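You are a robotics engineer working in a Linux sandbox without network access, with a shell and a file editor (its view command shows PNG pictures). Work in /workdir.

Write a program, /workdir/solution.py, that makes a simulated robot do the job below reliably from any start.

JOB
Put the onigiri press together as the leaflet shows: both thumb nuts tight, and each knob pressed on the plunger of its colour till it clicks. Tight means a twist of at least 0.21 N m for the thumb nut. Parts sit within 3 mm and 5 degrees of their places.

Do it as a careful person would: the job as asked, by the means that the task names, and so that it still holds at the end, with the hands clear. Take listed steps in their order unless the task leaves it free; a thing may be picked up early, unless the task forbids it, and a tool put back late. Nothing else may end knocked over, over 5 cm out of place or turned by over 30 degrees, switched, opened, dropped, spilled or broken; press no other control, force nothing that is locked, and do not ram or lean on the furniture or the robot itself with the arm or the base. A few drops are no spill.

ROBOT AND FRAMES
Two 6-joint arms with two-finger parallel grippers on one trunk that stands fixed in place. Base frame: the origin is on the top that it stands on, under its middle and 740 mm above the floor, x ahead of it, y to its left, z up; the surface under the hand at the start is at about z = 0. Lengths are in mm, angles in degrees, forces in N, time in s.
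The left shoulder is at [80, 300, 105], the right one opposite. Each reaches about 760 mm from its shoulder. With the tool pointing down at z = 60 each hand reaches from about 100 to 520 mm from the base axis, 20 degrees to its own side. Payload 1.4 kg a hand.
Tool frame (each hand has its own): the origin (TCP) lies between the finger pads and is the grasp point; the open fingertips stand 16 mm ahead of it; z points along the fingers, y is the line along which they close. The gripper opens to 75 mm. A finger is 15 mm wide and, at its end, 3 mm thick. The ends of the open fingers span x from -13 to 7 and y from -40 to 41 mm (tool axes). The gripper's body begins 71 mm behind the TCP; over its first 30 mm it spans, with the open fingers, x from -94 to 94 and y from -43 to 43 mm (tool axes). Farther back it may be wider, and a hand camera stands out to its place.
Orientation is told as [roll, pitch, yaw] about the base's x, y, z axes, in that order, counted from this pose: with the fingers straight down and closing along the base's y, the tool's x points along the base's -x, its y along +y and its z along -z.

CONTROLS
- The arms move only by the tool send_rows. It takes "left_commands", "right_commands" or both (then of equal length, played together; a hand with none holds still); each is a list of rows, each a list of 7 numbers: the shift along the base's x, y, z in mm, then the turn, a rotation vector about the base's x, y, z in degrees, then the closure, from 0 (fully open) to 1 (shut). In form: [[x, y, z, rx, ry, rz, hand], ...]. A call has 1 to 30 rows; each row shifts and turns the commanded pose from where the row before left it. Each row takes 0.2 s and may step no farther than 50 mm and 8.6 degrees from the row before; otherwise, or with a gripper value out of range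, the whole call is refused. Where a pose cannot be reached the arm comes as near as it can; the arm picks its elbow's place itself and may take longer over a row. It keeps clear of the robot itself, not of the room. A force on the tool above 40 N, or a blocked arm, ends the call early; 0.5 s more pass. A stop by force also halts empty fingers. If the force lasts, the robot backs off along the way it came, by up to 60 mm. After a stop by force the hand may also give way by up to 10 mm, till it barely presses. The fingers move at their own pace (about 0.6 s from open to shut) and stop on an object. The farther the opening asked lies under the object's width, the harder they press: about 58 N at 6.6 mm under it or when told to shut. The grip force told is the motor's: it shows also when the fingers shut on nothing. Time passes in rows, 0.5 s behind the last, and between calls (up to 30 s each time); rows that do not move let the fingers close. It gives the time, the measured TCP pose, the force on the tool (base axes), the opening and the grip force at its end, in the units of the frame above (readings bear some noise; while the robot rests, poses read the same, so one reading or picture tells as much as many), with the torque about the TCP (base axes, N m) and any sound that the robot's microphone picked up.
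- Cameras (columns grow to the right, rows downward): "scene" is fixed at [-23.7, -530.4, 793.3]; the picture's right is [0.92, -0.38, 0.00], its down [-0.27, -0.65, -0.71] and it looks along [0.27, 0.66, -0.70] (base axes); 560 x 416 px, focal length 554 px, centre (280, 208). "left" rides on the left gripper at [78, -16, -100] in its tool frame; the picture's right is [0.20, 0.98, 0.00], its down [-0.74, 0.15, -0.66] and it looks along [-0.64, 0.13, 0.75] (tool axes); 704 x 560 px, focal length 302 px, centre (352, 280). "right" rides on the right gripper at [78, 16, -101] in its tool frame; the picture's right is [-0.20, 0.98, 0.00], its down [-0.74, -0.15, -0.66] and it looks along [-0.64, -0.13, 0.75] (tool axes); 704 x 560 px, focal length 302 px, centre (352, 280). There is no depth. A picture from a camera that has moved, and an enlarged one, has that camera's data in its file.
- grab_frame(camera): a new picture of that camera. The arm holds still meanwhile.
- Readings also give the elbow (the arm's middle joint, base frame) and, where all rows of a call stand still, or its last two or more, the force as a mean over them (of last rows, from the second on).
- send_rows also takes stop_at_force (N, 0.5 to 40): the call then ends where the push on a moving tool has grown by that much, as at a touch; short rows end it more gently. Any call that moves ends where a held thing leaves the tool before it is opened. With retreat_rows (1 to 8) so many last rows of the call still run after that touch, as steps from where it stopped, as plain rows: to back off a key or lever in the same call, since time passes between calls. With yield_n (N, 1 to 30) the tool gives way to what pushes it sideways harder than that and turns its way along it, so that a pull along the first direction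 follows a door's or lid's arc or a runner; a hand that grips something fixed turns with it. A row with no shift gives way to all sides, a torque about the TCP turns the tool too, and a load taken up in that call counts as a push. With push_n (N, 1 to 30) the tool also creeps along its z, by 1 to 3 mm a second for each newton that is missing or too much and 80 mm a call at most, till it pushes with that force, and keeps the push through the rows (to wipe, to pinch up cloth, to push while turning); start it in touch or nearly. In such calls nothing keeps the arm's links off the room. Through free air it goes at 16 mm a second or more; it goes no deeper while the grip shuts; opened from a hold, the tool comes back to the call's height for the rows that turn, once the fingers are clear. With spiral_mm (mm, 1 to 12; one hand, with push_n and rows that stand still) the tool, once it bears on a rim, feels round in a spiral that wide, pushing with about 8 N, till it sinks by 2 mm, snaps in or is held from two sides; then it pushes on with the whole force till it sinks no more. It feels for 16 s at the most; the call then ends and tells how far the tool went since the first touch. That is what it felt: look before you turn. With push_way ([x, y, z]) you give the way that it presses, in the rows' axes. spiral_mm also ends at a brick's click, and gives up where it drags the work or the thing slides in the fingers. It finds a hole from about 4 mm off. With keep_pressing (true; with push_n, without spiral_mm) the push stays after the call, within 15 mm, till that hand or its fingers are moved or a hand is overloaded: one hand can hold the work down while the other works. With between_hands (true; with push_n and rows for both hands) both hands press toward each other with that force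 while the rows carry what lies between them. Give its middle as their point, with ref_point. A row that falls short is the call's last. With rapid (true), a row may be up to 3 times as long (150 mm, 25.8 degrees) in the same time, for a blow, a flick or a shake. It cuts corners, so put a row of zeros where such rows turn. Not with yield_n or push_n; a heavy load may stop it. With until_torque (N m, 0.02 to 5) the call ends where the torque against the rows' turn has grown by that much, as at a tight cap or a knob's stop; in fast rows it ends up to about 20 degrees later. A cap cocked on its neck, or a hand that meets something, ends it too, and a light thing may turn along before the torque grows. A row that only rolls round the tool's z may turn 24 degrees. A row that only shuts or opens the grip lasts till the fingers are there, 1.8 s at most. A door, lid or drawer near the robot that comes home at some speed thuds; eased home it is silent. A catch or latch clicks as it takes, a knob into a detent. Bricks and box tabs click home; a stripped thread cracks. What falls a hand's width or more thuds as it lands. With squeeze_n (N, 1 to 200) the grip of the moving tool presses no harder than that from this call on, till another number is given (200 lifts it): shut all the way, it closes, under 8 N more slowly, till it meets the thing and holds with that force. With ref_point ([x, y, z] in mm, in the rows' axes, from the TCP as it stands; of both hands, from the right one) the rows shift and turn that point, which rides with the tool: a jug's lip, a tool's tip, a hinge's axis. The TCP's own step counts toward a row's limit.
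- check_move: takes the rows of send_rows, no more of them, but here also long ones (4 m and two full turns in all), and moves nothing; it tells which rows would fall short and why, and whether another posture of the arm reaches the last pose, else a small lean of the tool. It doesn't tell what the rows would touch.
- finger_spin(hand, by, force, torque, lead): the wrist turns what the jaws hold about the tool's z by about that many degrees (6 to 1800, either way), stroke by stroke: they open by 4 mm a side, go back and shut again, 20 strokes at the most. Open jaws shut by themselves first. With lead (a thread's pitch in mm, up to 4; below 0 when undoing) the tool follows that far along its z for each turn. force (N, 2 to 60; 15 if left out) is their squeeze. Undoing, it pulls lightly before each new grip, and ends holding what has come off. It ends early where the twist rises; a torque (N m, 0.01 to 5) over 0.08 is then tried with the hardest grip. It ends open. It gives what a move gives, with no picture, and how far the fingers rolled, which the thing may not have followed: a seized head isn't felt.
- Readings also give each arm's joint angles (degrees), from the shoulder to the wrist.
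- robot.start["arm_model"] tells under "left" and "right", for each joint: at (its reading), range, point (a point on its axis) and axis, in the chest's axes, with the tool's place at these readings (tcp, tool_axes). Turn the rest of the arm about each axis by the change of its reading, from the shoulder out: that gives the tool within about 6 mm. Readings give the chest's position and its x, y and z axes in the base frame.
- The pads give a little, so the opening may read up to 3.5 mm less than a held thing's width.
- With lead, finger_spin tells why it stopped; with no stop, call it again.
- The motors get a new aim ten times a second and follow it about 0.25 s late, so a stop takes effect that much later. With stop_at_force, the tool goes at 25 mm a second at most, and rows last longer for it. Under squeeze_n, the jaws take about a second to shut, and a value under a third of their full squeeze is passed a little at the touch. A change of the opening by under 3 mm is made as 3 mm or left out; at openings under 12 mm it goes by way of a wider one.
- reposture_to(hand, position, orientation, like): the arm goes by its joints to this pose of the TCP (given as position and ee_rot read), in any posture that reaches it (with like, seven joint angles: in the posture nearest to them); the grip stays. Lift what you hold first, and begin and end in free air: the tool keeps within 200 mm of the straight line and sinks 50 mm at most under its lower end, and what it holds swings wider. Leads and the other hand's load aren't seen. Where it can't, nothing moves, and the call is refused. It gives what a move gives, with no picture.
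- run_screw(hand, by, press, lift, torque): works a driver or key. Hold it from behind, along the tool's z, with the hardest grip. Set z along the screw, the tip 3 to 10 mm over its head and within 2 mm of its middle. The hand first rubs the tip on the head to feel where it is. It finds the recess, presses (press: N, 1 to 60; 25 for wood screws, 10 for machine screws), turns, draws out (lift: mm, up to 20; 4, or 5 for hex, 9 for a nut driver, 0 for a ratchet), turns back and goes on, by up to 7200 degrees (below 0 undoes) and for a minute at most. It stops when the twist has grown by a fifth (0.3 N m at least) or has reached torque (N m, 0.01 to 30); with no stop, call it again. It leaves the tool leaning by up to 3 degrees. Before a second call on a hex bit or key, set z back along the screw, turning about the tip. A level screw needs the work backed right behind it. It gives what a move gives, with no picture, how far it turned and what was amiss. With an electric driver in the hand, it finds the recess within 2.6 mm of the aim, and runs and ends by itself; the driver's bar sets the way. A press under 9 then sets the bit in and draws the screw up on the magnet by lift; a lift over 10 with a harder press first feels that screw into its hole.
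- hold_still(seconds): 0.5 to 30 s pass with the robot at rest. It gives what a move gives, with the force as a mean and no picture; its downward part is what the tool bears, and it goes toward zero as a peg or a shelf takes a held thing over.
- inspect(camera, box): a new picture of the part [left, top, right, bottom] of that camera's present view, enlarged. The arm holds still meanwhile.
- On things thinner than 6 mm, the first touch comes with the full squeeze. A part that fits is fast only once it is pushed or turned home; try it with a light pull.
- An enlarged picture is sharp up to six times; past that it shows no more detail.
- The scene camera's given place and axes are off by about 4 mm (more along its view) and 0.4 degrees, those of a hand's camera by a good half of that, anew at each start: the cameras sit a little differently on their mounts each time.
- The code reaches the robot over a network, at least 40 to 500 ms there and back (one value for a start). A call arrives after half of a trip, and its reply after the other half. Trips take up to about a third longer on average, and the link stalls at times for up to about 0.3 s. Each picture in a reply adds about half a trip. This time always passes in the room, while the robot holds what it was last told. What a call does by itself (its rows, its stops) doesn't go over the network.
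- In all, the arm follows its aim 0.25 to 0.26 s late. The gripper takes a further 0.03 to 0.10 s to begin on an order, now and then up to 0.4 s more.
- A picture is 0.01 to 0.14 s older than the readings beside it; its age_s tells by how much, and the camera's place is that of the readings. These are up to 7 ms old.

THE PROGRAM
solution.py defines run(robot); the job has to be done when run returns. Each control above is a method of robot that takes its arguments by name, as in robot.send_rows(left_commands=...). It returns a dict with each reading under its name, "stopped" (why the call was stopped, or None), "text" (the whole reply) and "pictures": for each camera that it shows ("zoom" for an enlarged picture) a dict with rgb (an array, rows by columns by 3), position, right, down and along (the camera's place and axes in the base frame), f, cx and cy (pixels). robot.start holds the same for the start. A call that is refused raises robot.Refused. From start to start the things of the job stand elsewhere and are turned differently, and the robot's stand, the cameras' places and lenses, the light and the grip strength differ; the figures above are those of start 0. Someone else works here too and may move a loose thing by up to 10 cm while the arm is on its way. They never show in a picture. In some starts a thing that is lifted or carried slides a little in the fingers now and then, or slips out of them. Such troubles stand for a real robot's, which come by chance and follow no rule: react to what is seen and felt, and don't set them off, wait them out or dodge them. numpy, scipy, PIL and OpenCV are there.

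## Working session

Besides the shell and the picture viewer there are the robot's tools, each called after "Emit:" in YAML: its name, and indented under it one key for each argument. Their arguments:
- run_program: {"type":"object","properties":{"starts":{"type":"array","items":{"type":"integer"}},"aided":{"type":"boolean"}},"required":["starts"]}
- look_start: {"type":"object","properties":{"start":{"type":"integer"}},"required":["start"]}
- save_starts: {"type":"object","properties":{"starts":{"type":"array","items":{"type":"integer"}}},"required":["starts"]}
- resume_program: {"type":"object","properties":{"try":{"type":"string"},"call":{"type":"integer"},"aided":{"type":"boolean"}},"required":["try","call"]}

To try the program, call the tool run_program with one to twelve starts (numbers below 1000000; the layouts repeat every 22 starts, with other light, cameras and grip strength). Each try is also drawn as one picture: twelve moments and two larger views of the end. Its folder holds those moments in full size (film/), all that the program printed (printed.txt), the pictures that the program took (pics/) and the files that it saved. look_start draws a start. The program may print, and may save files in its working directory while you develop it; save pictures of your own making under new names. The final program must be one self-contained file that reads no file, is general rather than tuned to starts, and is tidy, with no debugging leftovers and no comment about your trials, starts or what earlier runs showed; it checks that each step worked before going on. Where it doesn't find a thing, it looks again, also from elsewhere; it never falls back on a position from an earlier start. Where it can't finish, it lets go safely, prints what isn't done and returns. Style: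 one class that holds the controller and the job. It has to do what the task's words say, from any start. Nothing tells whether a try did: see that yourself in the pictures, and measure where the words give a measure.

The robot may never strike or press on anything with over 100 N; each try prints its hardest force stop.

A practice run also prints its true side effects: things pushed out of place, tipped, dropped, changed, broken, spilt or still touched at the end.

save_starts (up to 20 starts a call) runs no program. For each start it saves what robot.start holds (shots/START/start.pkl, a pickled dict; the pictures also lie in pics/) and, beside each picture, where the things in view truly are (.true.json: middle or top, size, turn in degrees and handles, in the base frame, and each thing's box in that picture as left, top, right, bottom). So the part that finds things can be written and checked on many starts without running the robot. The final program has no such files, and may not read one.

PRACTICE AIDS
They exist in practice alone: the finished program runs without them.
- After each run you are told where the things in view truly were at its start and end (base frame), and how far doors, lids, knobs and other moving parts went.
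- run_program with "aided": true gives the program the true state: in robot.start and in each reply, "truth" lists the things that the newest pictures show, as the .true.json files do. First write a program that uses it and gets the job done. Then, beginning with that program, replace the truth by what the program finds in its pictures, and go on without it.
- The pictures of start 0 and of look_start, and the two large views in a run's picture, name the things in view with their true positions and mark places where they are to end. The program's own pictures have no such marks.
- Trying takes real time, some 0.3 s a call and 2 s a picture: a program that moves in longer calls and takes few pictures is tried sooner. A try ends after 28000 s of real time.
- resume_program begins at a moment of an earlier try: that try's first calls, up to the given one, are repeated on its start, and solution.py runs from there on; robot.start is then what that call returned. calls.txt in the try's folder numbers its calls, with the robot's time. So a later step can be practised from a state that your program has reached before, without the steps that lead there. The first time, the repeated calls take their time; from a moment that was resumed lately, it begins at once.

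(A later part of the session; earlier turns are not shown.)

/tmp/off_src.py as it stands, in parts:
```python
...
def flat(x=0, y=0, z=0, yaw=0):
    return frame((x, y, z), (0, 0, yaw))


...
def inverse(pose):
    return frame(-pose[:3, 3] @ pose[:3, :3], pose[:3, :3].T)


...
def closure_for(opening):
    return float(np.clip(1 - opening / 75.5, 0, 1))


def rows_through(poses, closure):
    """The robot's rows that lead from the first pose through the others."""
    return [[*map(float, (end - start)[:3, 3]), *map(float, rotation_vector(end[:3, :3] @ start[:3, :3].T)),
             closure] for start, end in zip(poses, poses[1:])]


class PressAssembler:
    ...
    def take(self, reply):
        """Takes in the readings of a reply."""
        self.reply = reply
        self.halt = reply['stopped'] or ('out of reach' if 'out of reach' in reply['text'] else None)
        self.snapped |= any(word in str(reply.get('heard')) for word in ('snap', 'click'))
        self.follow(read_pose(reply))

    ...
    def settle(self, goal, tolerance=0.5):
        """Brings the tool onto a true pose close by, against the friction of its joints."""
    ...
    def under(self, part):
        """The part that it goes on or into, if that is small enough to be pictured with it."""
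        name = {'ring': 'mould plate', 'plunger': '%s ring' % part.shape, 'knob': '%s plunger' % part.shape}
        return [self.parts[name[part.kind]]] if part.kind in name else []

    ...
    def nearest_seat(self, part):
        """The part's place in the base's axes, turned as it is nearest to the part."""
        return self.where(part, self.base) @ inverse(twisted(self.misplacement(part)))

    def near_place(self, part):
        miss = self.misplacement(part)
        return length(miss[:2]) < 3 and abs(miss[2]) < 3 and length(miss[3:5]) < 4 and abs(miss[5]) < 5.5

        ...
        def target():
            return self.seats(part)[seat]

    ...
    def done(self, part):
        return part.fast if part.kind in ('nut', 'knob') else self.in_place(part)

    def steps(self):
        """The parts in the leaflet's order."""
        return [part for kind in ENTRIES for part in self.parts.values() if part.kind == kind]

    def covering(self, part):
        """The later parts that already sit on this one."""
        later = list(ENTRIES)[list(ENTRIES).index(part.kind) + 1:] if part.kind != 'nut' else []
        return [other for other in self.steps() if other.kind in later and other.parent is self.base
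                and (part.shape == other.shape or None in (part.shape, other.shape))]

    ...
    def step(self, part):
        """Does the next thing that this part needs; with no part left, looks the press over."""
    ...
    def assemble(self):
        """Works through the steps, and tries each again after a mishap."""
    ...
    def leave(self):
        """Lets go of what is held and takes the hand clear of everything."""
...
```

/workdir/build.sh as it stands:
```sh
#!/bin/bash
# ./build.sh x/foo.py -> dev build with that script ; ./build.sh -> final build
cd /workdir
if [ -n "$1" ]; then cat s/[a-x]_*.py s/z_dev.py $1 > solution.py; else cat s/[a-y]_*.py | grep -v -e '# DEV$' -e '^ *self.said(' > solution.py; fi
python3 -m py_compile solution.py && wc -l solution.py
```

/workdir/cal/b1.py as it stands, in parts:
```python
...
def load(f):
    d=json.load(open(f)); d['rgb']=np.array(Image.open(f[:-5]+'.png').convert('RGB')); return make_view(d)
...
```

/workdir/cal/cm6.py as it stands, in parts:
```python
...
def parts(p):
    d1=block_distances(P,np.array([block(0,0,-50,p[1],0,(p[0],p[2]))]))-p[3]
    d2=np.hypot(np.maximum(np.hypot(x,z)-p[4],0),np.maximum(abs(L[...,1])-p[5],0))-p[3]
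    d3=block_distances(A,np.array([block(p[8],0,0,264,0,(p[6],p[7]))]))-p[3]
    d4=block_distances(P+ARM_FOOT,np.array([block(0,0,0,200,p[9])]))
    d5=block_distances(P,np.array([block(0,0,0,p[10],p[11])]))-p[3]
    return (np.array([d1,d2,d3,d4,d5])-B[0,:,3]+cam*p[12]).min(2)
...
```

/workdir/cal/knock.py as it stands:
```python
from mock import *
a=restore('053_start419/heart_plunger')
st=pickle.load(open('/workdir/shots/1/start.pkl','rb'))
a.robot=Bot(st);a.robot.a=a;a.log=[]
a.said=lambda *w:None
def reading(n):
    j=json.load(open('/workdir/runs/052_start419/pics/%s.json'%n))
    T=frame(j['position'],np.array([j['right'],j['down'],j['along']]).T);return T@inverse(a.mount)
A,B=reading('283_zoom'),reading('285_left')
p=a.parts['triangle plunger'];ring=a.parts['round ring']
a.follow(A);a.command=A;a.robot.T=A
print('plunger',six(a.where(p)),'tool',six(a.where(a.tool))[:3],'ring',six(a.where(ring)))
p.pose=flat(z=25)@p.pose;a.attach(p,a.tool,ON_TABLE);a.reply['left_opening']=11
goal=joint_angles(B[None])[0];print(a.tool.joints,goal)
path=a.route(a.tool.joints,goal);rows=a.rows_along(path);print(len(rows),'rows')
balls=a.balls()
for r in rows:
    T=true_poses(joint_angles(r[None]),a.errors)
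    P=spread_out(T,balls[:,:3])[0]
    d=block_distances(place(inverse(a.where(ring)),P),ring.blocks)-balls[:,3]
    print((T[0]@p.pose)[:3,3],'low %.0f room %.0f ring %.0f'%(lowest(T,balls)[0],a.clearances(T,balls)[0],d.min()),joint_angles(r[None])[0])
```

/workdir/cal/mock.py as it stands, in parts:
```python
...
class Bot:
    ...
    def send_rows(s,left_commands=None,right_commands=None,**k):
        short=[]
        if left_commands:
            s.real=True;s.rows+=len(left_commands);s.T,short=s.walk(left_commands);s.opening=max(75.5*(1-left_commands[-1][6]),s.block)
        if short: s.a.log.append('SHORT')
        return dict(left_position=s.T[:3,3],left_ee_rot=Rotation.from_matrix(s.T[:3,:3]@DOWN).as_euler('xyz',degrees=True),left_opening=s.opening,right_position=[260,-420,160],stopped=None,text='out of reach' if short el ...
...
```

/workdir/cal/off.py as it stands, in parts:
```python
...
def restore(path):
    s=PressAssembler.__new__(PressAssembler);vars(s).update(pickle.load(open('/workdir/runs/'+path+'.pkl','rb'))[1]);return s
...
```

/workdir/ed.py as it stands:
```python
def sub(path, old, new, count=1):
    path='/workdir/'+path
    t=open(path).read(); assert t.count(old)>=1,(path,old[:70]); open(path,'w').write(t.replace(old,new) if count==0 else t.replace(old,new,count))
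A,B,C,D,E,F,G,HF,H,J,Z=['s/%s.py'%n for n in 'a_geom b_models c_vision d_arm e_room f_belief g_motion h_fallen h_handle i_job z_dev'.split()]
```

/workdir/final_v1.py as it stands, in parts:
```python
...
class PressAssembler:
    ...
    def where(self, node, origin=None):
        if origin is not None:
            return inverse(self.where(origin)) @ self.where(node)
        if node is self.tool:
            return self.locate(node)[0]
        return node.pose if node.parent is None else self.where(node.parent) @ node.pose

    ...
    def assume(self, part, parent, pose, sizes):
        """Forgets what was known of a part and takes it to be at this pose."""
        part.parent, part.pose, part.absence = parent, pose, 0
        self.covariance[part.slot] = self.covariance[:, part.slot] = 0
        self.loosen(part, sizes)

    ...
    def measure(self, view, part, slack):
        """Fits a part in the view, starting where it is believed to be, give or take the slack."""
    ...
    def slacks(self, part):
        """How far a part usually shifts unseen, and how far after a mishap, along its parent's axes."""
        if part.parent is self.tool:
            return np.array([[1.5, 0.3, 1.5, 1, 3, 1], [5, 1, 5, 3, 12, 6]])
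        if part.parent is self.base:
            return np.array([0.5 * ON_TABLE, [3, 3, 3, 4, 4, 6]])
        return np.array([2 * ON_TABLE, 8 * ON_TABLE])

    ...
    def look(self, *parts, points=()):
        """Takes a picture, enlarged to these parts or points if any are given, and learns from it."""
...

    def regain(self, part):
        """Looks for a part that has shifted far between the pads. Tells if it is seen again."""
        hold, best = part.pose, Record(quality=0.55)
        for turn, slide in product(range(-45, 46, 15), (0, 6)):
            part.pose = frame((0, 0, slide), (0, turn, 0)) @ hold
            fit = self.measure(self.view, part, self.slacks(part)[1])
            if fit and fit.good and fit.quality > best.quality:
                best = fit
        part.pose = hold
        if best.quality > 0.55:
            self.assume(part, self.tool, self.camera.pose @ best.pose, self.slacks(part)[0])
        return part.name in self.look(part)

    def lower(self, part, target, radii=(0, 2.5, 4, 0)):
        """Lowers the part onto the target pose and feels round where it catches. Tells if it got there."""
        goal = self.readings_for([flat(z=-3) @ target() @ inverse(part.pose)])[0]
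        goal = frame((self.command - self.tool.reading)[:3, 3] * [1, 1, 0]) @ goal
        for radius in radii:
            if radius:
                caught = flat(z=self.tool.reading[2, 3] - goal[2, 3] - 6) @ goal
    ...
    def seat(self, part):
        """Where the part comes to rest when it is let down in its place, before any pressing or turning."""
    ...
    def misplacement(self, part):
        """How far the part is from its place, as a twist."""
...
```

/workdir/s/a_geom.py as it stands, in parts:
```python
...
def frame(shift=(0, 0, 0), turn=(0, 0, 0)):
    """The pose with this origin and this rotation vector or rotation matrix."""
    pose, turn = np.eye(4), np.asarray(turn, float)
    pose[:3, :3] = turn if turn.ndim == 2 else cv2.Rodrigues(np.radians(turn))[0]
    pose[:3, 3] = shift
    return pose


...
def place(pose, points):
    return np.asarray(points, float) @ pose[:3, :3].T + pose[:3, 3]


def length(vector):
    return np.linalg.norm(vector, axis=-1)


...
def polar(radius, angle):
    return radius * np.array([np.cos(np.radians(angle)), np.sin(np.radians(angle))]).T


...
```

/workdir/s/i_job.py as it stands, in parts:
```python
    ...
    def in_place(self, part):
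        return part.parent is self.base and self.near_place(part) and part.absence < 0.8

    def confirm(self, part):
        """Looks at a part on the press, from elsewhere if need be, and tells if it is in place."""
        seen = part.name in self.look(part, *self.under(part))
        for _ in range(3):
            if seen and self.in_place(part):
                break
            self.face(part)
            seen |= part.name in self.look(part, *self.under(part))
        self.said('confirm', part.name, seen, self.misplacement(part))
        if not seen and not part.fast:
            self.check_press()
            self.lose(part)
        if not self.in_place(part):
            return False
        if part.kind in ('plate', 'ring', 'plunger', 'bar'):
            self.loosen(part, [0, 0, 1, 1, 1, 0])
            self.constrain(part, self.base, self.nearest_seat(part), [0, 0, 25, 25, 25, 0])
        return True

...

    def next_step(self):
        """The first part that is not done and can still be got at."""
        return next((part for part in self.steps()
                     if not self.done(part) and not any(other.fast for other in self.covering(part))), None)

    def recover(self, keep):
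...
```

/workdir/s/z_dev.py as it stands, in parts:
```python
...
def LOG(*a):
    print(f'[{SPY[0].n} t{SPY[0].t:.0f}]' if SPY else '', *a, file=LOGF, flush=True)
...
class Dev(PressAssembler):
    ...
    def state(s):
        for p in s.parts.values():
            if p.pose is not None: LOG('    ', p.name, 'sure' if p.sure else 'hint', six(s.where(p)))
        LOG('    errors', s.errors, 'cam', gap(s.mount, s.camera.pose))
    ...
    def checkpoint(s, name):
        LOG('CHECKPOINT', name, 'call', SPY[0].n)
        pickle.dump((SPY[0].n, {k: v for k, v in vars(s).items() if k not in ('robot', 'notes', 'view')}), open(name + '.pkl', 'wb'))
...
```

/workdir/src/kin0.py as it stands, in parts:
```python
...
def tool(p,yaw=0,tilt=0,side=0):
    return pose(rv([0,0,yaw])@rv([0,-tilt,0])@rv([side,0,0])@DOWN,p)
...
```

Emit:
resume_program:
  try: "052_start419"
  call: 249
  aided: true

```text
start 419: the program ran to its end; ended at 361 s after 5 calls; force stops 0; side effects: press triangle plunger is still touched; picture: runs/060_start419/film.png
truly, at the start (base frame, mm): onigiri press base middle [256.0, 129.0, 57.0], turned -94.0 degrees; mould plate middle [404.0, 135.0, 9.0], turned -88.0 degrees; heart ring middle [110.0, 169.0, 18.0], turned 117.0 degrees; heart plunger middle [163.0, -55.0, 45.0], turned 8.0 degrees; triangle ring middle [93.0, 37.0, 18.0], turned 11.0 degrees; triangle plunger middle [296.0, -105.0, 45.0], turned 114.0 degrees; round ring middle [429.0, -131.0, 18.0], turned 81.0 degrees; round plunger middle [398.0, -35.0, 45.0], turned 71.0 degrees; guide bar middle [489.0, 144.0, 6.0], turned 91.0 degrees; pink knob middle [282.0, 338.0, 15.0], turned 60.0 degrees; yellow knob middle [160.0, 252.0, 15.0], turned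 -112.0 degrees; green knob middle [170.0, 311.0, 15.0], turned 162.0 degrees; thumb nut middle [351.0, 325.0, 9.0], turned 0.0 degrees; thumb nut middle [454.0, 333.0, 9.0], turned 32.0 degrees; upper bento tier middle [405.0, -265.0, 26.0], turned -87.0 degrees; green divider middle [270.0, -285.0, 25.0], turned -90.0 degrees
truly, at the end (base frame, mm): onigiri press base middle [256.0, 129.0, 57.0], turned -94.0 degrees; mould plate middle [256.0, 129.0, 29.0], turned -94.0 degrees; heart ring middle [261.0, 192.0, 49.0], turned -94.0 degrees; heart plunger middle [262.0, 193.0, 82.0], turned -94.0 degrees; triangle ring middle [254.0, 133.0, 49.0], turned 26.0 degrees; triangle plunger middle [262.0, 130.0, 127.0], turned 125.0 degrees; round ring middle [253.0, 66.0, 49.0], turned 61.0 degrees; round plunger middle [398.0, -35.0, 45.0], turned 71.0 degrees; guide bar middle [489.0, 144.0, 6.0], turned 91.0 degrees; pink knob middle [282.0, 338.0, 15.0], turned 60.0 degrees; yellow knob middle [160.0, 252.0, 15.0], turned -112.0 degrees; green knob middle [170.0, 311.0, 15.0], turned 162.0 degrees; pink band middle [190.0, -440.0, 50.0], turned -90.0 degrees; bento box middle [320.0, -475.0, 23.0], turned -90.0 degrees; green divider middle [270.0, -325.0, 25.0], turned -90.0 degrees; green divider middle [270.0, -285.0, 25.0], turned -90.0 degrees
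start [('triangle plunger', [298.0, -105.0, 70.0], 0), ('round ring', [253.0, 66.0, 49.0], 0)]
up [('triangle plunger', [297.0, -105.0, 130.0], 1), ('round ring', [253.0, 66.0, 49.0], 0)]
over [('triangle plunger', [262.0, 130.0, 127.0], 1), ('round ring', [253.0, 66.0, 49.0], 0)]
```

```bash
cd /workdir/cal; cat >> knock.py <<'E'
R=np.round(rows_through([A,*rows],1.0),3).tolist()
open('/workdir/solution.py','w').write('''ROWS=%r
def run(robot):
    def show(tag):
        r = robot.grab_frame(camera='scene')
        print(tag, [(t['name'], t['centre'], t['tilt']) for t in r['truth'] if t['name'] in ('round ring', 'triangle plunger')])
    r=robot.send_rows(left_commands=ROWS)
    print(r['text'][:700])
    show('over')
'''%R)
E
python3 knock.py >/dev/null; head -c 300 ../solution.py
```

```text
ROWS=[[0.065, 0.184, 14.749, -1.255, -0.76, 0.015, 1.0], [0.109, 0.405, 29.497, -2.504, -1.513, 0.03, 1.0], [0.107, 0.407, 29.497, -2.505, -1.514, 0.03, 1.0], [2.343, 21.216, 13.885, 0.023, 0.159, 2.865, 1.0], [0.929, 28.508, 7.474, 0.8, 0.715, 3.792, 1.0], [-1.512, 28.884, 5.73, 0.781, 0.717, 3.803
```

Emit:
resume_program:
  try: "052_start419"
  call: 249
  aided: true

```text
start 419: the program ran to its end; ended at 359 s after 2 calls; force stops 0; side effects: press triangle plunger is still touched; picture: runs/061_start419/film.png
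truly, at the start (base frame, mm): onigiri press base middle [256.0, 129.0, 57.0], turned -94.0 degrees; mould plate middle [404.0, 135.0, 9.0], turned -88.0 degrees; heart ring middle [110.0, 169.0, 18.0], turned 117.0 degrees; heart plunger middle [163.0, -55.0, 45.0], turned 8.0 degrees; triangle ring middle [93.0, 37.0, 18.0], turned 11.0 degrees; triangle plunger middle [296.0, -105.0, 45.0], turned 114.0 degrees; round ring middle [429.0, -131.0, 18.0], turned 81.0 degrees; round plunger middle [398.0, -35.0, 45.0], turned 71.0 degrees; guide bar middle [489.0, 144.0, 6.0], turned 91.0 degrees; pink knob middle [282.0, 338.0, 15.0], turned 60.0 degrees; yellow knob middle [160.0, 252.0, 15.0], turned -112.0 degrees; green knob middle [170.0, 311.0, 15.0], turned 162.0 degrees; thumb nut middle [351.0, 325.0, 9.0], turned 0.0 degrees; thumb nut middle [454.0, 333.0, 9.0], turned 32.0 degrees; upper bento tier middle [405.0, -265.0, 26.0], turned -87.0 degrees; green divider middle [270.0, -285.0, 25.0], turned -90.0 degrees
truly, at the end (base frame, mm): onigiri press base middle [256.0, 129.0, 57.0], turned -94.0 degrees; mould plate middle [256.0, 129.0, 29.0], turned -94.0 degrees; heart ring middle [261.0, 192.0, 49.0], turned -94.0 degrees; heart plunger middle [262.0, 193.0, 82.0], turned -94.0 degrees; triangle ring middle [254.0, 133.0, 49.0], turned 26.0 degrees; triangle plunger middle [256.0, 125.0, 171.0], turned 145.0 degrees; round ring middle [253.0, 66.0, 49.0], turned 61.0 degrees; round plunger middle [398.0, -35.0, 45.0], turned 71.0 degrees; guide bar middle [489.0, 144.0, 6.0], turned 91.0 degrees; pink knob middle [282.0, 338.0, 15.0], turned 60.0 degrees; yellow knob middle [160.0, 252.0, 15.0], turned -112.0 degrees; green knob middle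 [170.0, 311.0, 15.0], turned 162.0 degrees; thumb nut middle [351.0, 325.0, 9.0], turned 0.0 degrees; pink band middle [190.0, -440.0, 50.0], turned -90.0 degrees; bento box middle [320.0, -475.0, 23.0], turned -90.0 degrees; green divider middle [270.0, -325.0, 25.0], turned -90.0 degrees
time_s: 357.9
left_position: [259.2, 133.6, 186.5]
left_ee_rot: [0.6, -13.8, -37.1]
left_contact_force: [2.2, -3.4, 1.7]
left_torque: [0.03, 0.02, -0.02]
left_opening: 10.6
left_grasp_force: 59.4
left_joint angles: [40.2, -4.2, 0.0, 93.7, 76.8, 91.3, 3.0]
left_elbow: [61.0, 298.9, 368.0]
right_position: [259.2, -420.7, 163.6]
right_ee_rot: [0.0, -0.1, -30.1]
right_contact_force: [0.1, -0.1, -0.4]
right_torque: [0.0, -0.01, 0.01]
right_opening: 75.0
right_grasp_force: 0.0
right_joint angles: [-31.0, 1.4, 0.0, 94.3, 84.1, 90.0, -0.9]
right_elbow: [82.7, -314.2, 369.1]
left joints allow a turn about the tool's z of: [130.0, -120.0]
chest position: [-0.1, -0.1, 105.1]
chest axes: [[1.0, 0.0, 0.0
over [('triangle plunger', [256.0, 125.0, 171.0], 0), ('round ring', [253.0, 66.0, 49.0], 0)]
```

```bash
cd /workdir; cat > solution.py <<'E'
def run(robot):
    print(robot.start['text'][:330].replace('\n', ' | '))
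    r = robot.grab_frame(camera='scene')
    print([(t['name'], t['centre'], t['tilt'], t['yaw']) for t in r['truth'] if t['name'] in ('round ring', 'triangle plunger')])
E
```

```text
(no output)
```

Emit:
resume_program:
  try: "052_start419"
  call: 250
  aided: true

```text
start 419: the program ran to its end; ended at 359 s after 1 calls; force stops 0; side effects: press triangle plunger is still touched; picture: runs/062_start419/film.png
truly, at the start (base frame, mm): onigiri press base middle [256.0, 129.0, 57.0], turned -94.0 degrees; mould plate middle [404.0, 135.0, 9.0], turned -88.0 degrees; heart ring middle [110.0, 169.0, 18.0], turned 117.0 degrees; heart plunger middle [163.0, -55.0, 45.0], turned 8.0 degrees; triangle ring middle [93.0, 37.0, 18.0], turned 11.0 degrees; triangle plunger middle [296.0, -105.0, 45.0], turned 114.0 degrees; round ring middle [429.0, -131.0, 18.0], turned 81.0 degrees; round plunger middle [398.0, -35.0, 45.0], turned 71.0 degrees; guide bar middle [489.0, 144.0, 6.0], turned 91.0 degrees; pink knob middle [282.0, 338.0, 15.0], turned 60.0 degrees; yellow knob middle [160.0, 252.0, 15.0], turned -112.0 degrees; green knob middle [170.0, 311.0, 15.0], turned 162.0 degrees; thumb nut middle [351.0, 325.0, 9.0], turned 0.0 degrees; thumb nut middle [454.0, 333.0, 9.0], turned 32.0 degrees; upper bento tier middle [405.0, -265.0, 26.0], turned -87.0 degrees; green divider middle [270.0, -285.0, 25.0], turned -90.0 degrees
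truly, at the end (base frame, mm): onigiri press base middle [256.0, 129.0, 57.0], turned -94.0 degrees; mould plate middle [256.0, 129.0, 29.0], turned -94.0 degrees; heart ring middle [261.0, 192.0, 49.0], turned -94.0 degrees; heart plunger middle [262.0, 193.0, 82.0], turned -94.0 degrees; triangle ring middle [254.0, 133.0, 49.0], turned 26.0 degrees; triangle plunger middle [254.0, 125.0, 170.0], turned 145.0 degrees; round ring middle [253.0, 66.0, 49.0], turned 61.0 degrees; round plunger middle [398.0, -35.0, 45.0], turned 71.0 degrees; guide bar middle [489.0, 144.0, 6.0], turned 91.0 degrees; pink knob middle [282.0, 338.0, 15.0], turned 60.0 degrees; yellow knob middle [160.0, 252.0, 15.0], turned -112.0 degrees; green knob middle [170.0, 311.0, 15.0], turned 162.0 degrees; thumb nut middle [351.0, 325.0, 9.0], turned 0.0 degrees; pink band middle [190.0, -440.0, 50.0], turned -90.0 degrees; bento box middle [320.0, -475.0, 23.0], turned -90.0 degrees; green divider middle [270.0, -325.0, 25.0], turned -90.0 degrees
time_s: 358.0 | left_position: [257.7, 134.5, 185.4] | left_ee_rot: [0.5, -13.8, -36.5] | left_contact_force: [0.3, -2.3, 0.0] | left_torque: [0.04, 0.03, 0.01] | left_opening: 10.6 | left_grasp_force: 58.7 | left_joint angles: [40.2, -4.6, 0.0, 94.4, 76.6, 91.4, 3.7] | left_elbow: [59.0, 300.9, 368.0] | right_position: [259.2, -420.7, 163.6] | rig
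[('triangle plunger', [254.0, 125.0, 170.0], 0, 145.0), ('round ring', [253.0, 66.0, 49.0], 0, 61.0)]
```

Emit:
resume_program:
  try: "052_start419"
  call: 263
  aided: true

```text
start 419: the program ran to its end; ended at 376 s after 1 calls; force stops 0; side effects: none; picture: runs/063_start419/film.png
truly, at the start (base frame, mm): onigiri press base middle [256.0, 129.0, 57.0], turned -94.0 degrees; mould plate middle [404.0, 135.0, 9.0], turned -88.0 degrees; heart ring middle [110.0, 169.0, 18.0], turned 117.0 degrees; heart plunger middle [163.0, -55.0, 45.0], turned 8.0 degrees; triangle ring middle [93.0, 37.0, 18.0], turned 11.0 degrees; triangle plunger middle [296.0, -105.0, 45.0], turned 114.0 degrees; round ring middle [429.0, -131.0, 18.0], turned 81.0 degrees; round plunger middle [398.0, -35.0, 45.0], turned 71.0 degrees; guide bar middle [489.0, 144.0, 6.0], turned 91.0 degrees; pink knob middle [282.0, 338.0, 15.0], turned 60.0 degrees; yellow knob middle [160.0, 252.0, 15.0], turned -112.0 degrees; green knob middle [170.0, 311.0, 15.0], turned 162.0 degrees; thumb nut middle [351.0, 325.0, 9.0], turned 0.0 degrees; thumb nut middle [454.0, 333.0, 9.0], turned 32.0 degrees; upper bento tier middle [405.0, -265.0, 26.0], turned -87.0 degrees; green divider middle [270.0, -285.0, 25.0], turned -90.0 degrees
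truly, at the end (base frame, mm): onigiri press base middle [256.0, 129.0, 57.0], turned -94.0 degrees; mould plate middle [257.0, 129.0, 29.0], turned -94.0 degrees; heart ring middle [261.0, 192.0, 49.0], turned -94.0 degrees; heart plunger middle [262.0, 193.0, 82.0], turned -94.0 degrees; triangle ring middle [254.0, 133.0, 49.0], turned 26.0 degrees; triangle plunger middle [253.0, 125.0, 82.0], turned 146.0 degrees; round ring middle [255.0, 73.0, 52.0], turned 79.0 degrees; round plunger middle [398.0, -35.0, 45.0], turned 71.0 degrees; guide bar middle [489.0, 144.0, 6.0], turned 91.0 degrees; pink knob middle [282.0, 338.0, 15.0], turned 60.0 degrees; yellow knob middle [160.0, 252.0, 15.0], turned -112.0 degrees; green knob middle [170.0, 311.0, 15.0], turned 162.0 degrees; pink band middle [190.0, -440.0, 50.0], turned -90.0 degrees; bento box middle [320.0, -475.0, 23.0], turned -90.0 degrees; green divider middle [270.0, -325.0, 25.0], turned -90.0 degrees; green divider middle [270.0, -285.0, 25.0], turned -90.0 degrees
2.79 times; it has an f, cx and cy of its own
[('triangle plunger', [253.0, 125.0, 82.0], 0, 146.0), ('round ring', [255.0, 73.0, 52.0], 8, 79.0)]
```

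Emit:
resume_program:
  try: "052_start419"
  call: 260
  aided: true

```text
start 419: the program ran to its end; ended at 372 s after 1 calls; force stops 0; side effects: press triangle plunger is still touched; picture: runs/064_start419/film.png
truly, at the start (base frame, mm): onigiri press base middle [256.0, 129.0, 57.0], turned -94.0 degrees; mould plate middle [404.0, 135.0, 9.0], turned -88.0 degrees; heart ring middle [110.0, 169.0, 18.0], turned 117.0 degrees; heart plunger middle [163.0, -55.0, 45.0], turned 8.0 degrees; triangle ring middle [93.0, 37.0, 18.0], turned 11.0 degrees; triangle plunger middle [296.0, -105.0, 45.0], turned 114.0 degrees; round ring middle [429.0, -131.0, 18.0], turned 81.0 degrees; round plunger middle [398.0, -35.0, 45.0], turned 71.0 degrees; guide bar middle [489.0, 144.0, 6.0], turned 91.0 degrees; pink knob middle [282.0, 338.0, 15.0], turned 60.0 degrees; yellow knob middle [160.0, 252.0, 15.0], turned -112.0 degrees; green knob middle [170.0, 311.0, 15.0], turned 162.0 degrees; thumb nut middle [351.0, 325.0, 9.0], turned 0.0 degrees; thumb nut middle [454.0, 333.0, 9.0], turned 32.0 degrees; upper bento tier middle [405.0, -265.0, 26.0], turned -87.0 degrees; green divider middle [270.0, -285.0, 25.0], turned -90.0 degrees
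truly, at the end (base frame, mm): onigiri press base middle [256.0, 129.0, 57.0], turned -94.0 degrees; mould plate middle [257.0, 129.0, 29.0], turned -94.0 degrees; heart ring middle [261.0, 192.0, 49.0], turned -94.0 degrees; heart plunger middle [262.0, 193.0, 82.0], turned -94.0 degrees; triangle ring middle [254.0, 132.0, 49.0], turned 26.0 degrees; triangle plunger middle [253.0, 124.0, 82.0], turned 146.0 degrees; round ring middle [253.0, 74.0, 55.0], turned 70.0 degrees; round plunger middle [398.0, -35.0, 45.0], turned 71.0 degrees; guide bar middle [489.0, 144.0, 6.0], turned 91.0 degrees; pink knob middle [282.0, 338.0, 15.0], turned 60.0 degrees; yellow knob middle [160.0, 252.0, 15.0], turned -112.0 degrees; green knob middle [170.0, 311.0, 15.0], turned 162.0 degrees; thumb nut middle [454.0, 333.0, 9.0], turned 32.0 degrees; pink band middle [190.0, -440.0, 50.0], turned -90.0 degrees; bento box middle [320.0, -475.0, 23.0], turned -90.0 degrees; green divider middle [270.0, -325.0, 25.0], turned -90.0 degrees
time_s: 370.8 | left_position: [255.1, 131.8, 97.2] | left_ee_rot: [0.5, -13.7, -35.7] | left_contact_force: [0.2, -0.7, 1.5] | left_torque: [0.08, 0.08, 0.0] | left_opening: 10.6 | left_grasp_force: 58.7 | left_joint angles: [41.0, -6.0, 0.0, 115.8, 56.6, 91.7, 5.2] | left_elbow: [54.0, 304.9, 368.0] | right_position: [259.2, -420.7, 163.6] | righ
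[('triangle plunger', [253.0, 124.0, 82.0], 0, 146.0), ('round ring', [252.0, 66.0, 49.0], 0, 61.0)]
```

```bash
cd /workdir; sed -n '/^def fit_edges/,/^def paint_samples/p' s/c_vision.py | head -90; sed -n '/^def likely_poses/,$p' s/c_vision.py
```

```text
def fit_edges(view, mesh, guess, spread, cover):
    """Lays a mesh on the picture's edges, from a guess of its pose with this covariance.

    Gives the pose in the camera's axes, the picture's own evidence as an information matrix and
    vector about the guess, the share of edges in view and the share of those that were found.
    """
    middle = mesh.edges[:, 0].mean(0)
    moves = adjoint(frame(-middle))[:3]
    doubt = 2.5 * np.sqrt(np.linalg.eigvalsh(moves @ spread @ moves.T)[-1])
    scale = view.f / max(length(place(guess, middle)), 60)
    doubt, fine = doubt * scale, 2 if scale > 4.8 else 1
    rounds = [(factor, radius) for factor, least in ((4, 40), (2, 16)) for radius in (6, 4)
              if doubt > least and factor > fine]
    rounds += [(fine, radius) for radius in ((5, 3, 2, 2) if rounds else (6, 4, 3, 2, 2))]
    prior, pose = np.linalg.inv(spread + 1e-6 * np.eye(6)), guess
    for number, (factor, radius) in enumerate(rounds):
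        small = shrunk(view, factor)
        points, normals, creases, share = edge_points(small, mesh, pose, cover)
        if len(points) < 10:
            return None
        goals = pixels(small, place(pose, points))
        if number == 0 and doubt > 3:
            goals = goals + best_shift(small, goals[::2], normals[::2], min(doubt / factor, 22))
        misses, clarity = nearest_edges(small, goals, normals, radius)
        goals = goals + misses[:, None] * normals
        for step in range(4):
            seen = place(pose, points)
            errors = ((goals - pixels(small, seen)) * normals).sum(1)
            slope = np.c_[normals, -(normals * seen[:, :2]).sum(1) / seen[:, 2]] * small.f / seen[:, 2:]
            slope = slope @ pose[:3, :3]
            slope = np.c_[slope, np.radians(np.cross(points, slope))]
            weights = clarity / (1 + (4 * (errors if step else misses) / radius) ** 2) / 4
            information = slope.T @ (slope * weights[:, None])
            offset = gap(guess, pose)
            pull = slope.T @ (weights * errors)
            pose = pose @ twisted(np.linalg.solve(information + prior, pull - prior @ offset))
    found, counts = np.sqrt(clarity) * (abs(errors) < 1.2), np.where(creases, 0.35, 1)
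    thirds = [np.average(found[third], weights=counts[third])
              for third in np.array_split(np.argsort(points[:, 0]), 3)]
    return Record(pose=pose, information=information, pull=pull + information @ offset, share=share,
                  errors=errors,  # DEV
                  quality=0.7 * np.mean(thirds) + 0.3 * min(thirds), points=points)


def paint_maps(view):
    """For each paint, how much every pixel looks like it, from 0 to 1."""
    if 'paints' not in view.cache:
        smooth = cv2.GaussianBlur(np.float32(view.rgb) / 255, (0, 0), 1)
        hue, rich, bright = cv2.split(cv2.cvtColor(smooth, cv2.COLOR_RGB2HSV))
        hue = np.where(hue > 270, hue - 360, hue)

        def ramp(values, *marks):
            return np.float32(np.interp(values, marks, (0, 1, 1, 0)[:len(marks)]))

        lit = ramp(bright, 0.06, 0.14)
        view.cache['paints'] = {
            'red': ramp(hue, -40, -25, 8, 16) * ramp(rich, 0.12, 0.25) * lit,
            'pink': ramp(hue, -75, -55, -6, 4) * ramp(rich, 0.05, 0.14) * lit,
            'yellow': ramp(hue + 25 * np.minimum(rich, 0.9), 48, 56, 85, 95) * ramp(rich, 0.2, 0.4) * lit,
            'green': ramp(hue, 65, 85, 150, 170) * ramp(rich, 0.08, 0.2) * lit,
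            'wood': ramp(hue, 18, 36, 54, 66) * ramp(rich, 0.1, 0.2, 0.62, 0.75) * lit,
            'grey': 1 - ramp(rich * (bright + 0.1), 0.1, 0.2) * lit,
        }
        view.cache['paints']['grey'] *= 1 - ramp(bright, 0.7, 0.85)
    return view.cache['paints']


def fill(canvas, triangles, value=1):
    for corners in np.int32(np.clip(triangles, -2000, 4000) * 4):
        cv2.fillConvexPoly(canvas, corners, int(value), shift=2)
    return canvas


def silhouette(view, faces):
    """The pixels that triangles in the camera's axes cover."""
    faces = faces[(faces[:, :, 2] > 5).all(1)]
    return fill(np.zeros(view.rgb.shape[:2], np.uint8), pixels(view, faces) - 0.5)


def paint_samples(view, mesh, pose, cover):
def likely_poses(views, part, spot, base, count=8):
    """Different poses near the spot that explain the views' colours, climbed to from random ones."""
    random, surface = np.random.default_rng(1), surface_points(part)
    size = length(surface.points).max()

    def nudged(poses, shift, turn):
        poses = poses.copy()
        turns = Rotation.from_rotvec(random.normal(0, turn, (len(poses), 3)), degrees=True)
        poses[:, :3, :3] = turns.as_matrix() @ poses[:, :3, :3]
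        poses[:, :3, 3] += random.normal(0, shift, (len(poses), 3))
        points = spread_out(inverse(base) @ poses, surface.points)
        floor = (SLAB_TOP - 2) * (abs(points[..., :2]) < (130, 39)).all(-1)
        poses[:, 2, 3] -= np.minimum((points[..., 2] - floor).min(1), 0)
        return poses

    rests = [frame(turn=(turn, 0, 0)) for turn in (0, 0, 0, 90, 180)]
    level = np.array([flat(*spot, yaw) @ rest @ flat(yaw=spin) for rest in rests
                      for yaw, spin in random.uniform(0, 360, (800, 2))])
    poses = np.concatenate([nudged(level, 0.35 * size + 4, turn) for turn in (3, 35)])
    scores = np.concatenate([colour_scores(views, surface, some) for some in np.split(poses, 8)])
    best = np.argsort(-scores)[:400]
    poses, scores = poses[best], scores[best]
    for scale in np.geomspace(1, 0.12, 70):
        others = nudged(poses, scale * (3 + size / 12), scale * 600 / (size + 20))
        other_scores = colour_scores(views, surface, others)
        better = other_scores > scores
        poses[better], scores[better] = others[better], other_scores[better]
    found, shapes = [], []
    for i in np.argsort(-scores)[:200]:
        shape = place(poses[i], part.corners - part.middle)
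        if len(found) < count and all(other.query(shape)[0].mean() > 3.5 for other in shapes):
            found.append(poses[i] @ frame(-part.middle))
            shapes.append(KDTree(shape))
    return found


def fit_views(views, part, pose, doubts=(1, 0.5, 0.2)):
    """Lays a part on the edges in several views. Gives its pose and the share of edges that were found."""
    axes = adjoint(frame(part.middle))
    turn = min(250 / length(part.corners - part.middle).max(), 8)
    for doubt in doubts:
        spread = axes @ np.diag(np.square(doubt * np.repeat([3, turn], 3))) @ axes.T
        fits = [fit_edges(view, part.mesh, inverse(view.pose) @ pose, spread, view.cover) for view in views]
        fits = [fit for fit in fits if fit and fit.share > 0.15]
        if len(fits) < 2:
            return pose, 0
        information, pull = np.linalg.inv(spread), 0
        for fit in fits:
            soften = np.linalg.inv(np.eye(6) + fit.information * 0.7 ** 2)
            information, pull = information + soften @ fit.information, pull + soften @ fit.pull
        pose = pose @ twisted(np.linalg.solve(information, pull))
    return pose, np.average([fit.quality for fit in fits], weights=[fit.share for fit in fits])
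```

```bash
cd /workdir; cp final_v1.py solution.py; python3 - <<'E'
from ed import *
sub(H, '''    def regain(self, part):
        """Looks for a part that has shifted far between the pads. Tells if it is seen again."""
        hold, best = part.pose, Record(quality=0.55)
        for turn, slide in product(range(-45, 46, 15), (0, 6)):
            part.pose = frame((0, 0, slide), (0, turn, 0)) @ hold
            fit = self.measure(self.view, part, self.slacks(part)[1])
            if fit and fit.good and fit.quality > best.quality:
                best = fit
        part.pose = hold
        if best.quality > 0.55:
            self.assume(part, self.tool, self.camera.pose @ best.pose, self.slacks(part)[0])
        return part.name in self.look(part)
''', '''    def regain(self, part):
        """Looks for a part that has shifted far between the pads, or is cocked on its seat. Tells if it is seen."""
        pose, best = part.pose, Record(quality=0.55)
        if part.parent is self.tool:
            guesses = [frame((0, 0, slide), (0, turn, 0)) @ pose for turn, slide in product(range(-45, 46, 15), (0, 6))]
        else:
            tilt = min(200 / length(part.corners[:, :2]).max(), 8)
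            guesses = [pose @ frame((*polar(shift, way), 3), (*polar(tilt, way + 90), 0))
                       for way, shift in product(range(0, 360, 45), (5, 13))]
        for part.pose in guesses:
            fit = self.measure(self.view, part, self.slacks(part)[1])
            if fit and fit.good and fit.quality > best.quality:
                best = fit
        part.pose = pose
        if best.quality > 0.55:
            doubt = self.slacks(part)[0 if part.parent is self.tool else 1]
            self.assume(part, part.parent, self.where(self.camera, part.parent) @ best.pose, doubt)
        return part.name in self.look(part)
''')
E
grep -n "def polar" -A4 s/a_geom.py; grep -n "def make_view" -A10 s/c_vision.py
cd cal; cat > cocked.py <<'E'
from off import *
from PIL import Image
class Rec:
    def __init__(s): s.n=None
    def pic(s):
        j=json.load(open('/workdir/runs/052_start419/pics/%s.json'%s.n));j['rgb']=np.array(Image.open('/workdir/runs/052_start419/pics/%s.png'%s.n).convert('RGB'))
        return {'pictures':{'left':j,'zoom':j}}
    def inspect(s,**k): return s.pic()
    def grab_frame(s,**k): return s.pic()
class A(PressAssembler):
    def note(s,view,part,fit,c=None):
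        if fit and part.name=='round ring': s.last=fit
for first in ('298_zoom','299_zoom','301_zoom','304_zoom','306_zoom','308_left'):
    a=restore('053_start419/triangle_plunger');a.__class__=A;a.robot=Rec();r=a.parts['round ring']
    a.robot.n='298_zoom';a.look();a.robot.n=first;f=a.look();t=time.time()
    print(first,'seen',r.name in f,'q%.2f c%.2f v%.2f'%(a.last.quality,a.last.colour,a.last.share),end=' | ')
    ok=a.regain(r);print(ok,'q%.2f c%.2f'%(a.last.quality,a.last.colour),a.misplacement(r),'%.1fs'%(time.time()-t))
    for n in ('301_zoom','304_zoom','306_zoom'):
        if n>first: a.robot.n=n;f=a.look();print('     ',n,r.name in f,'q%.2f'%a.last.quality,a.misplacement(r),place(a.where(r),r.middle))
E
python3 cocked.py
```

```text
97:def polar(radius, angle):
98-    return radius * np.array([np.cos(np.radians(angle)), np.sin(np.radians(angle))]).T
99-
100-
101-def straight(start, end, shift=10, turn=4):
6:def make_view(picture):
7-    """A picture with its lens and the pose of its camera as the motors read it."""
8-    axes = Rotation.from_matrix(np.stack([picture[key] for key in ('right', 'down', 'along')], 1))
9-    return Record(rgb=np.asarray(picture['rgb']), f=picture['f'], cache={},
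10-                  centre=np.array([picture['cx'], picture['cy']], float),
11-                  read=frame(picture['position'], axes.as_matrix()))
12-
13-
14-def shrunk(view, factor):
15-    if factor == 1:
16-        return view
298_zoom seen False q0.11 c0.88 v0.83 | True q0.53 c0.94 [ 0.61  4.59  3.09 -8.91 -0.21 -0.02] 0.8s
      301_zoom True q0.55 [ 0.59  4.68  3.14 -8.81 -0.24 -0.02] [257.51  72.6   51.59]
      304_zoom True q0.68 [ 0.38  4.82  3.41 -8.74 -0.25 -0.02] [257.44  72.81  51.79]
      306_zoom True q0.59 [ 0.35  4.84  3.43 -8.75 -0.2  -0.02] [257.44  72.72  51.79]
299_zoom seen False q0.12 c0.88 v0.87 | True q0.57 c0.96 [ 0.78  4.4   2.45 -8.15  3.88  0.28] 0.7s
      301_zoom True q0.54 [ 0.75  4.44  2.42 -8.19  3.95  0.28] [257.96  72.17  50.87]
      304_zoom True q0.71 [ 0.84  4.9   3.   -8.13  0.86  0.06] [257.19  72.9   51.42]
      306_zoom True q0.60 [ 0.87  4.99  3.32 -8.24  1.03  0.07] [257.35  72.88  51.71]
301_zoom seen False q0.08 c0.82 v0.88 | True q0.57 c0.92 [ 0.48  4.34  2.32 -8.92  3.59  0.28] 0.7s
      304_zoom True q0.70 [ 0.53  4.9   2.97 -8.18  0.23  0.02] [257.22  72.77  51.38]
      306_zoom True q0.62 [ 0.57  5.03  3.36 -8.32  0.39  0.03] [257.4   72.77  51.74]
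304_zoom seen False q0.16 c0.83 v0.89 | True q0.69 c0.99 [ 0.5   5.01  2.01 -6.63 -0.99 -0.06] 0.6s
      306_zoom True q0.47 [ 0.77  5.71  3.72 -6.99 -0.55 -0.03] [257.61  72.95  52.06]
306_zoom seen False q0.18 c0.59 v1.00 | True q0.56 c0.95 [  0.28   4.86   4.61 -10.36   1.93   0.18] 0.7s
308_left seen False q0.32 c0.66 v0.99 | True q0.70 c1.00 [ 0.71  6.62  5.52 -7.16  0.71  0.04] 0.6s
```

```bash
cd /workdir; python3 - <<'E'
from ed import *
sub(H, '''            guesses = [frame((0, 0, slide), (0, turn, 0)) @ pose for turn, slide in product(range(-45, 46, 15), (0, 6))]
''', '''            guesses = [frame((0, 0, slide), (0, turn, 0)) @ pose
                       for turn, slide in product(range(-45, 46, 15), (0, 6))]
''')
sub(H, '''        for part.pose in guesses:
            fit = self.measure(self.view, part, self.slacks(part)[1])
''', '''        for guess in guesses:
            part.pose = guess
            fit = self.measure(self.view, part, self.slacks(part)[1])
''')
sub(H, '"""Looks for a part that has shifted far between the pads, or is cocked on its seat. Tells if it is seen."""',
       '"""Looks for a part that has shifted between the pads or is cocked on its seat. Tells if it is seen."""')
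sub(J, '''        return part.parent is self.base and self.near_place(part) and part.absence < 0.8
''', '''        return part.parent is self.base and self.near_place(part) and (part.absence < 0.8 or self.trapped(part))
''')
sub(J, '''            seen |= part.name in self.look(part, *self.under(part))
        self.said''', '''            seen |= part.name in self.look(part, *self.under(part))
            if not seen and not part.fast:
                seen = self.regain(part)
        self.said''')
sub(J, '''    def next_step(self):
        """The first part that is not done and can still be got at."""
        return next((part for part in self.steps()
                     if not self.done(part) and not any(other.fast for other in self.covering(part))), None)
''', '''    def trapped(self, part):
        return any(other.fast for other in self.covering(part))

    def next_step(self):
        """The first part that is not done and can still be got at."""
        return next((part for part in self.steps() if not self.done(part) and not self.trapped(part)), None)
''')
E
ls x; cat x/drop.py 2>/dev/null | cut -c1-200 | head -50; grep -n "ENTRIES =" -A2 s/*.py
```

```text
c1.py
c2.py
c3.py
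c4.py
drop.py
dropplate.py
flip305.py
full.py
k1.py
n1.py
n2.py
n3.py
p1.py
p2.py
peek.py
t1.py
t2.py
t9.py
class Dropper(Dev):
    def fit(s, part):
        rng = s.rng
        if s.held() is not part and part.sure and not part.fallen and part.name not in s.moved:
            s.moved.add(part.name)
            if rng.random() < MOVE:
                d = polar(rng.uniform(20, 100), rng.uniform(0, 360)); part.pose = frame((*d, 0)) @ part.pose @ flat(yaw=rng.uniform(-30, 30)); LOG('MOVED', part.name, d)
        if part.name == s.base_at:
            s.base_at = None; d = polar(rng.uniform(20, 80), rng.uniform(0, 360)) * [.6, 1]; s.base.pose = frame((*d, 0)) @ s.base.pose @ flat(yaw=rng.uniform(-12, 12)); LOG('MOVED base', d)
        super().fit(part)
    def travel(s, goal):
        rng, part = s.rng, s.held()
        if part and part.name not in s.tested and rng.random() < CHANCE.get(part.kind, 0.3) * DROP:
            s.tested.add(part.name); s.checkpoint('before_' + part.name.replace(' ', '_'))
            path = s.route(s.tool.joints, goal)
            if path is not None:
                u = min(rng.uniform(0.2, 1.2), 1); rows = s.rows_along(path); n = max(int(u * len(rows)), 1)
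                rs = rows_through([s.command, *rows[:n + 2]], s.closure)
                for r in rs[n:]: r[6] = closure_for(s.width + 15)
                rs += [[0, 0, 0, 0, 0, 0, closure_for(s.width + 15)]] * 2
                for i in range(0, len(rs), 30): s.take(s.robot.send_rows(left_commands=rs[i:i + 30]))
                s.command = s.tool.reading if s.halt else rows[:n + 2][-1]
                LOG('DROPPED', part.name, round(u, 2), s.where(part)[:3, 3])
                raise Trouble('dropped')
        if part: s.tested.add(part.name)
        super().travel(goal)
    def find_fallen(s, part):
        ok = super().find_fallen(part)
        th = vars(SPY[0]).get('truth') or []
        th = th['things'] if isinstance(th, dict) else th
        LOG('FOUND' if ok else 'NOTFOUND', part.name, ok and (place(s.where(part), part.middle), round(lean(s.where(part)))), [t.get('centre') for t in th if t['name'].split()[-2:] == part.name.split(
        s.checkpoint('found_%d' % SPY[0].n)
        return ok
CHANCE = {'plate': 0.8, 'bar': 0.25, 'ring': 0.15, 'plunger': 0.15, 'nut': 0.12, 'knob': 0.1}
DROP, MOVE = 1, 0.05
def run(robot):
    a = Dropper(robot) if not FROM else Dropper.restore(robot, FROM)
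    try:
        if not FROM:
            a.tested, a.moved = set(), set(); a.rng = np.random.default_rng(int(robot.start['pictures']['left']['rgb'].sum()))
            a.base_at = a.steps()[a.rng.integers(13)].name if a.rng.random() < 0.2 else None
            a.begin(); LOG('survey', len(a.known()), len(a.visited)); a.checkpoint('survey')
        for k, v in dict(moved=set(), base_at=None).items(): vars(a).setdefault(k, v)
        for p in a.parts.values(): vars(p).setdefault('doubts', 0)
        a.assemble(); a.leave()
        print('END', [p.name for p in a.steps() if not a.done(p)], 'cpu', round(time.process_time()))
    except Exception:
        LOG(traceback.format_exc()); a.checkpoint('error'); print('CRASH')
    a.state()
FROM = ''
s/b_models.py:12:ENTRIES = {'plate': 10, 'ring': 6.5, 'plunger': 29.6, 'bar': 37, 'nut': NUT_LEAD_IN, 'knob': KNOB_BORE}
s/b_models.py-13-
s/b_models.py-14-
```

```bash
cd /workdir; cat > x/r419.py <<'E'
def run(robot):
    a = Dev.restore(robot, '053_start419/triangle_plunger')
    a.closure = closure_for(23); a.take(a.robot.send_rows(left_commands=[[0, 0, 0, 0, 0, 0, a.closure]])); a.command = a.tool.reading
    a.look(a.parts['triangle plunger'], a.parts['triangle ring'])
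    try:
        for _ in range(6):
            p = a.next_step(); LOG('STEP', p.name)
            if p.kind == 'bar': break
            a.step(p)
    except Exception:
        LOG(traceback.format_exc()); print('CRASH')
E
cat > x/cock.py <<'E'
class Cocker(Dev):
    def lower(s, part, target, radii=(0, 2.5, 4, 0)):
        if len(radii) > 1 and part.name not in s.tested and s.rng.random() < CHANCE.get(part.kind, 0):
            s.tested.add(part.name)
            d = polar(s.rng.uniform(3.5, 10), s.rng.uniform(0, 360)); LOG('DROPPED off by', part.name, d)
            off = lambda: frame((*d, 0)) @ target()
            s.settle(flat(z=ENTRIES[part.kind] + 3) @ off() @ inverse(part.pose), 1)
            super().lower(part, off, [0])
            s.release(part, s.base); s.withdraw(part)
            s.assume(part, s.base, s.nearest_seat(part), np.full(6, 0.7)); s.blind = True
            return True
        s.tested.add(part.name)
        return super().lower(part, target, radii)
    def release(s, part, *a, **k):
        if not s.blind: super().release(part, *a, **k)
    def withdraw(s, part):
        if not s.blind: super().withdraw(part)
        s.blind = False
    def regain(s, part):
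        ok = super().regain(part); LOG('FOUND regain' if ok else 'NOTFOUND regain', part.name, s.misplacement(part)); return ok
    def find_fallen(s, part):
        ok = super().find_fallen(part); LOG('FOUND' if ok else 'NOTFOUND', part.name); return ok
CHANCE = {'plate': 0.5, 'bar': 0.5, 'ring': 0.6, 'plunger': 0.15}
def run(robot):
    a = Cocker(robot)
    try:
        a.tested, a.blind = set(), False; a.rng = np.random.default_rng(int(robot.start['pictures']['left']['rgb'].sum()))
        a.assemble(); a.leave()
        print('END', [p.name for p in a.steps() if not a.done(p)], 'cpu', round(time.process_time()))
    except Exception:
        LOG(traceback.format_exc()); a.checkpoint('error'); print('CRASH')
    a.state()
E
./build.sh x/r419.py
```

```text
2418 solution.py
```

Emit:
resume_program:
  try: "052_start419"
  call: 263

```text
start 419: the program ran to its end; ended at 436 s after 51 calls; force stops 0; side effects: press round plunger is still touched; picture: runs/065_start419/film.png
truly, at the start (base frame, mm): onigiri press base middle [256.0, 129.0, 57.0], turned -94.0 degrees; mould plate middle [404.0, 135.0, 9.0], turned -88.0 degrees; heart ring middle [110.0, 169.0, 18.0], turned 117.0 degrees; heart plunger middle [163.0, -55.0, 45.0], turned 8.0 degrees; triangle ring middle [93.0, 37.0, 18.0], turned 11.0 degrees; triangle plunger middle [296.0, -105.0, 45.0], turned 114.0 degrees; round ring middle [429.0, -131.0, 18.0], turned 81.0 degrees; round plunger middle [398.0, -35.0, 45.0], turned 71.0 degrees; guide bar middle [489.0, 144.0, 6.0], turned 91.0 degrees; pink knob middle [282.0, 338.0, 15.0], turned 60.0 degrees; yellow knob middle [160.0, 252.0, 15.0], turned -112.0 degrees; green knob middle [170.0, 311.0, 15.0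], turned 162.0 degrees; thumb nut middle [351.0, 325.0, 9.0], turned 0.0 degrees; thumb nut middle [454.0, 333.0, 9.0], turned 32.0 degrees; upper bento tier middle [405.0, -265.0, 26.0], turned -87.0 degrees; green divider middle [270.0, -285.0, 25.0], turned -90.0 degrees
truly, at the end (base frame, mm): onigiri press base middle [256.0, 129.0, 57.0], turned -94.0 degrees; mould plate middle [257.0, 129.0, 29.0], turned -93.0 degrees; heart ring middle [261.0, 192.0, 49.0], turned -93.0 degrees; heart plunger middle [261.0, 193.0, 82.0], turned -93.0 degrees; triangle ring middle [254.0, 133.0, 49.0], turned 26.0 degrees; triangle plunger middle [253.0, 125.0, 82.0], turned 146.0 degrees; round ring middle [257.0, 75.0, 54.0], turned 80.0 degrees; round plunger middle [255.0, 69.0, 118.0], turned 64.0 degrees; guide bar middle [489.0, 144.0, 6.0], turned 91.0 degrees; pink knob middle [282.0, 338.0, 15.0], turned 60.0 degrees; yellow knob middle [160.0, 252.0, 15.0], turned -112.0 degrees; green knob middle [170.0, 311.0, 15.0], turned 162.0 degrees; thumb nut middle [454.0, 333.0, 9.0], turned 32.0 degrees; pink band middle [190.0, -440.0, 50.0], turned -90.0 degrees; bento box middle [320.0, -475.0, 23.0], turned -90.0 degrees; green divider middle [270.0, -325.0, 25.0], turned -90.0 degrees
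CRASH
```

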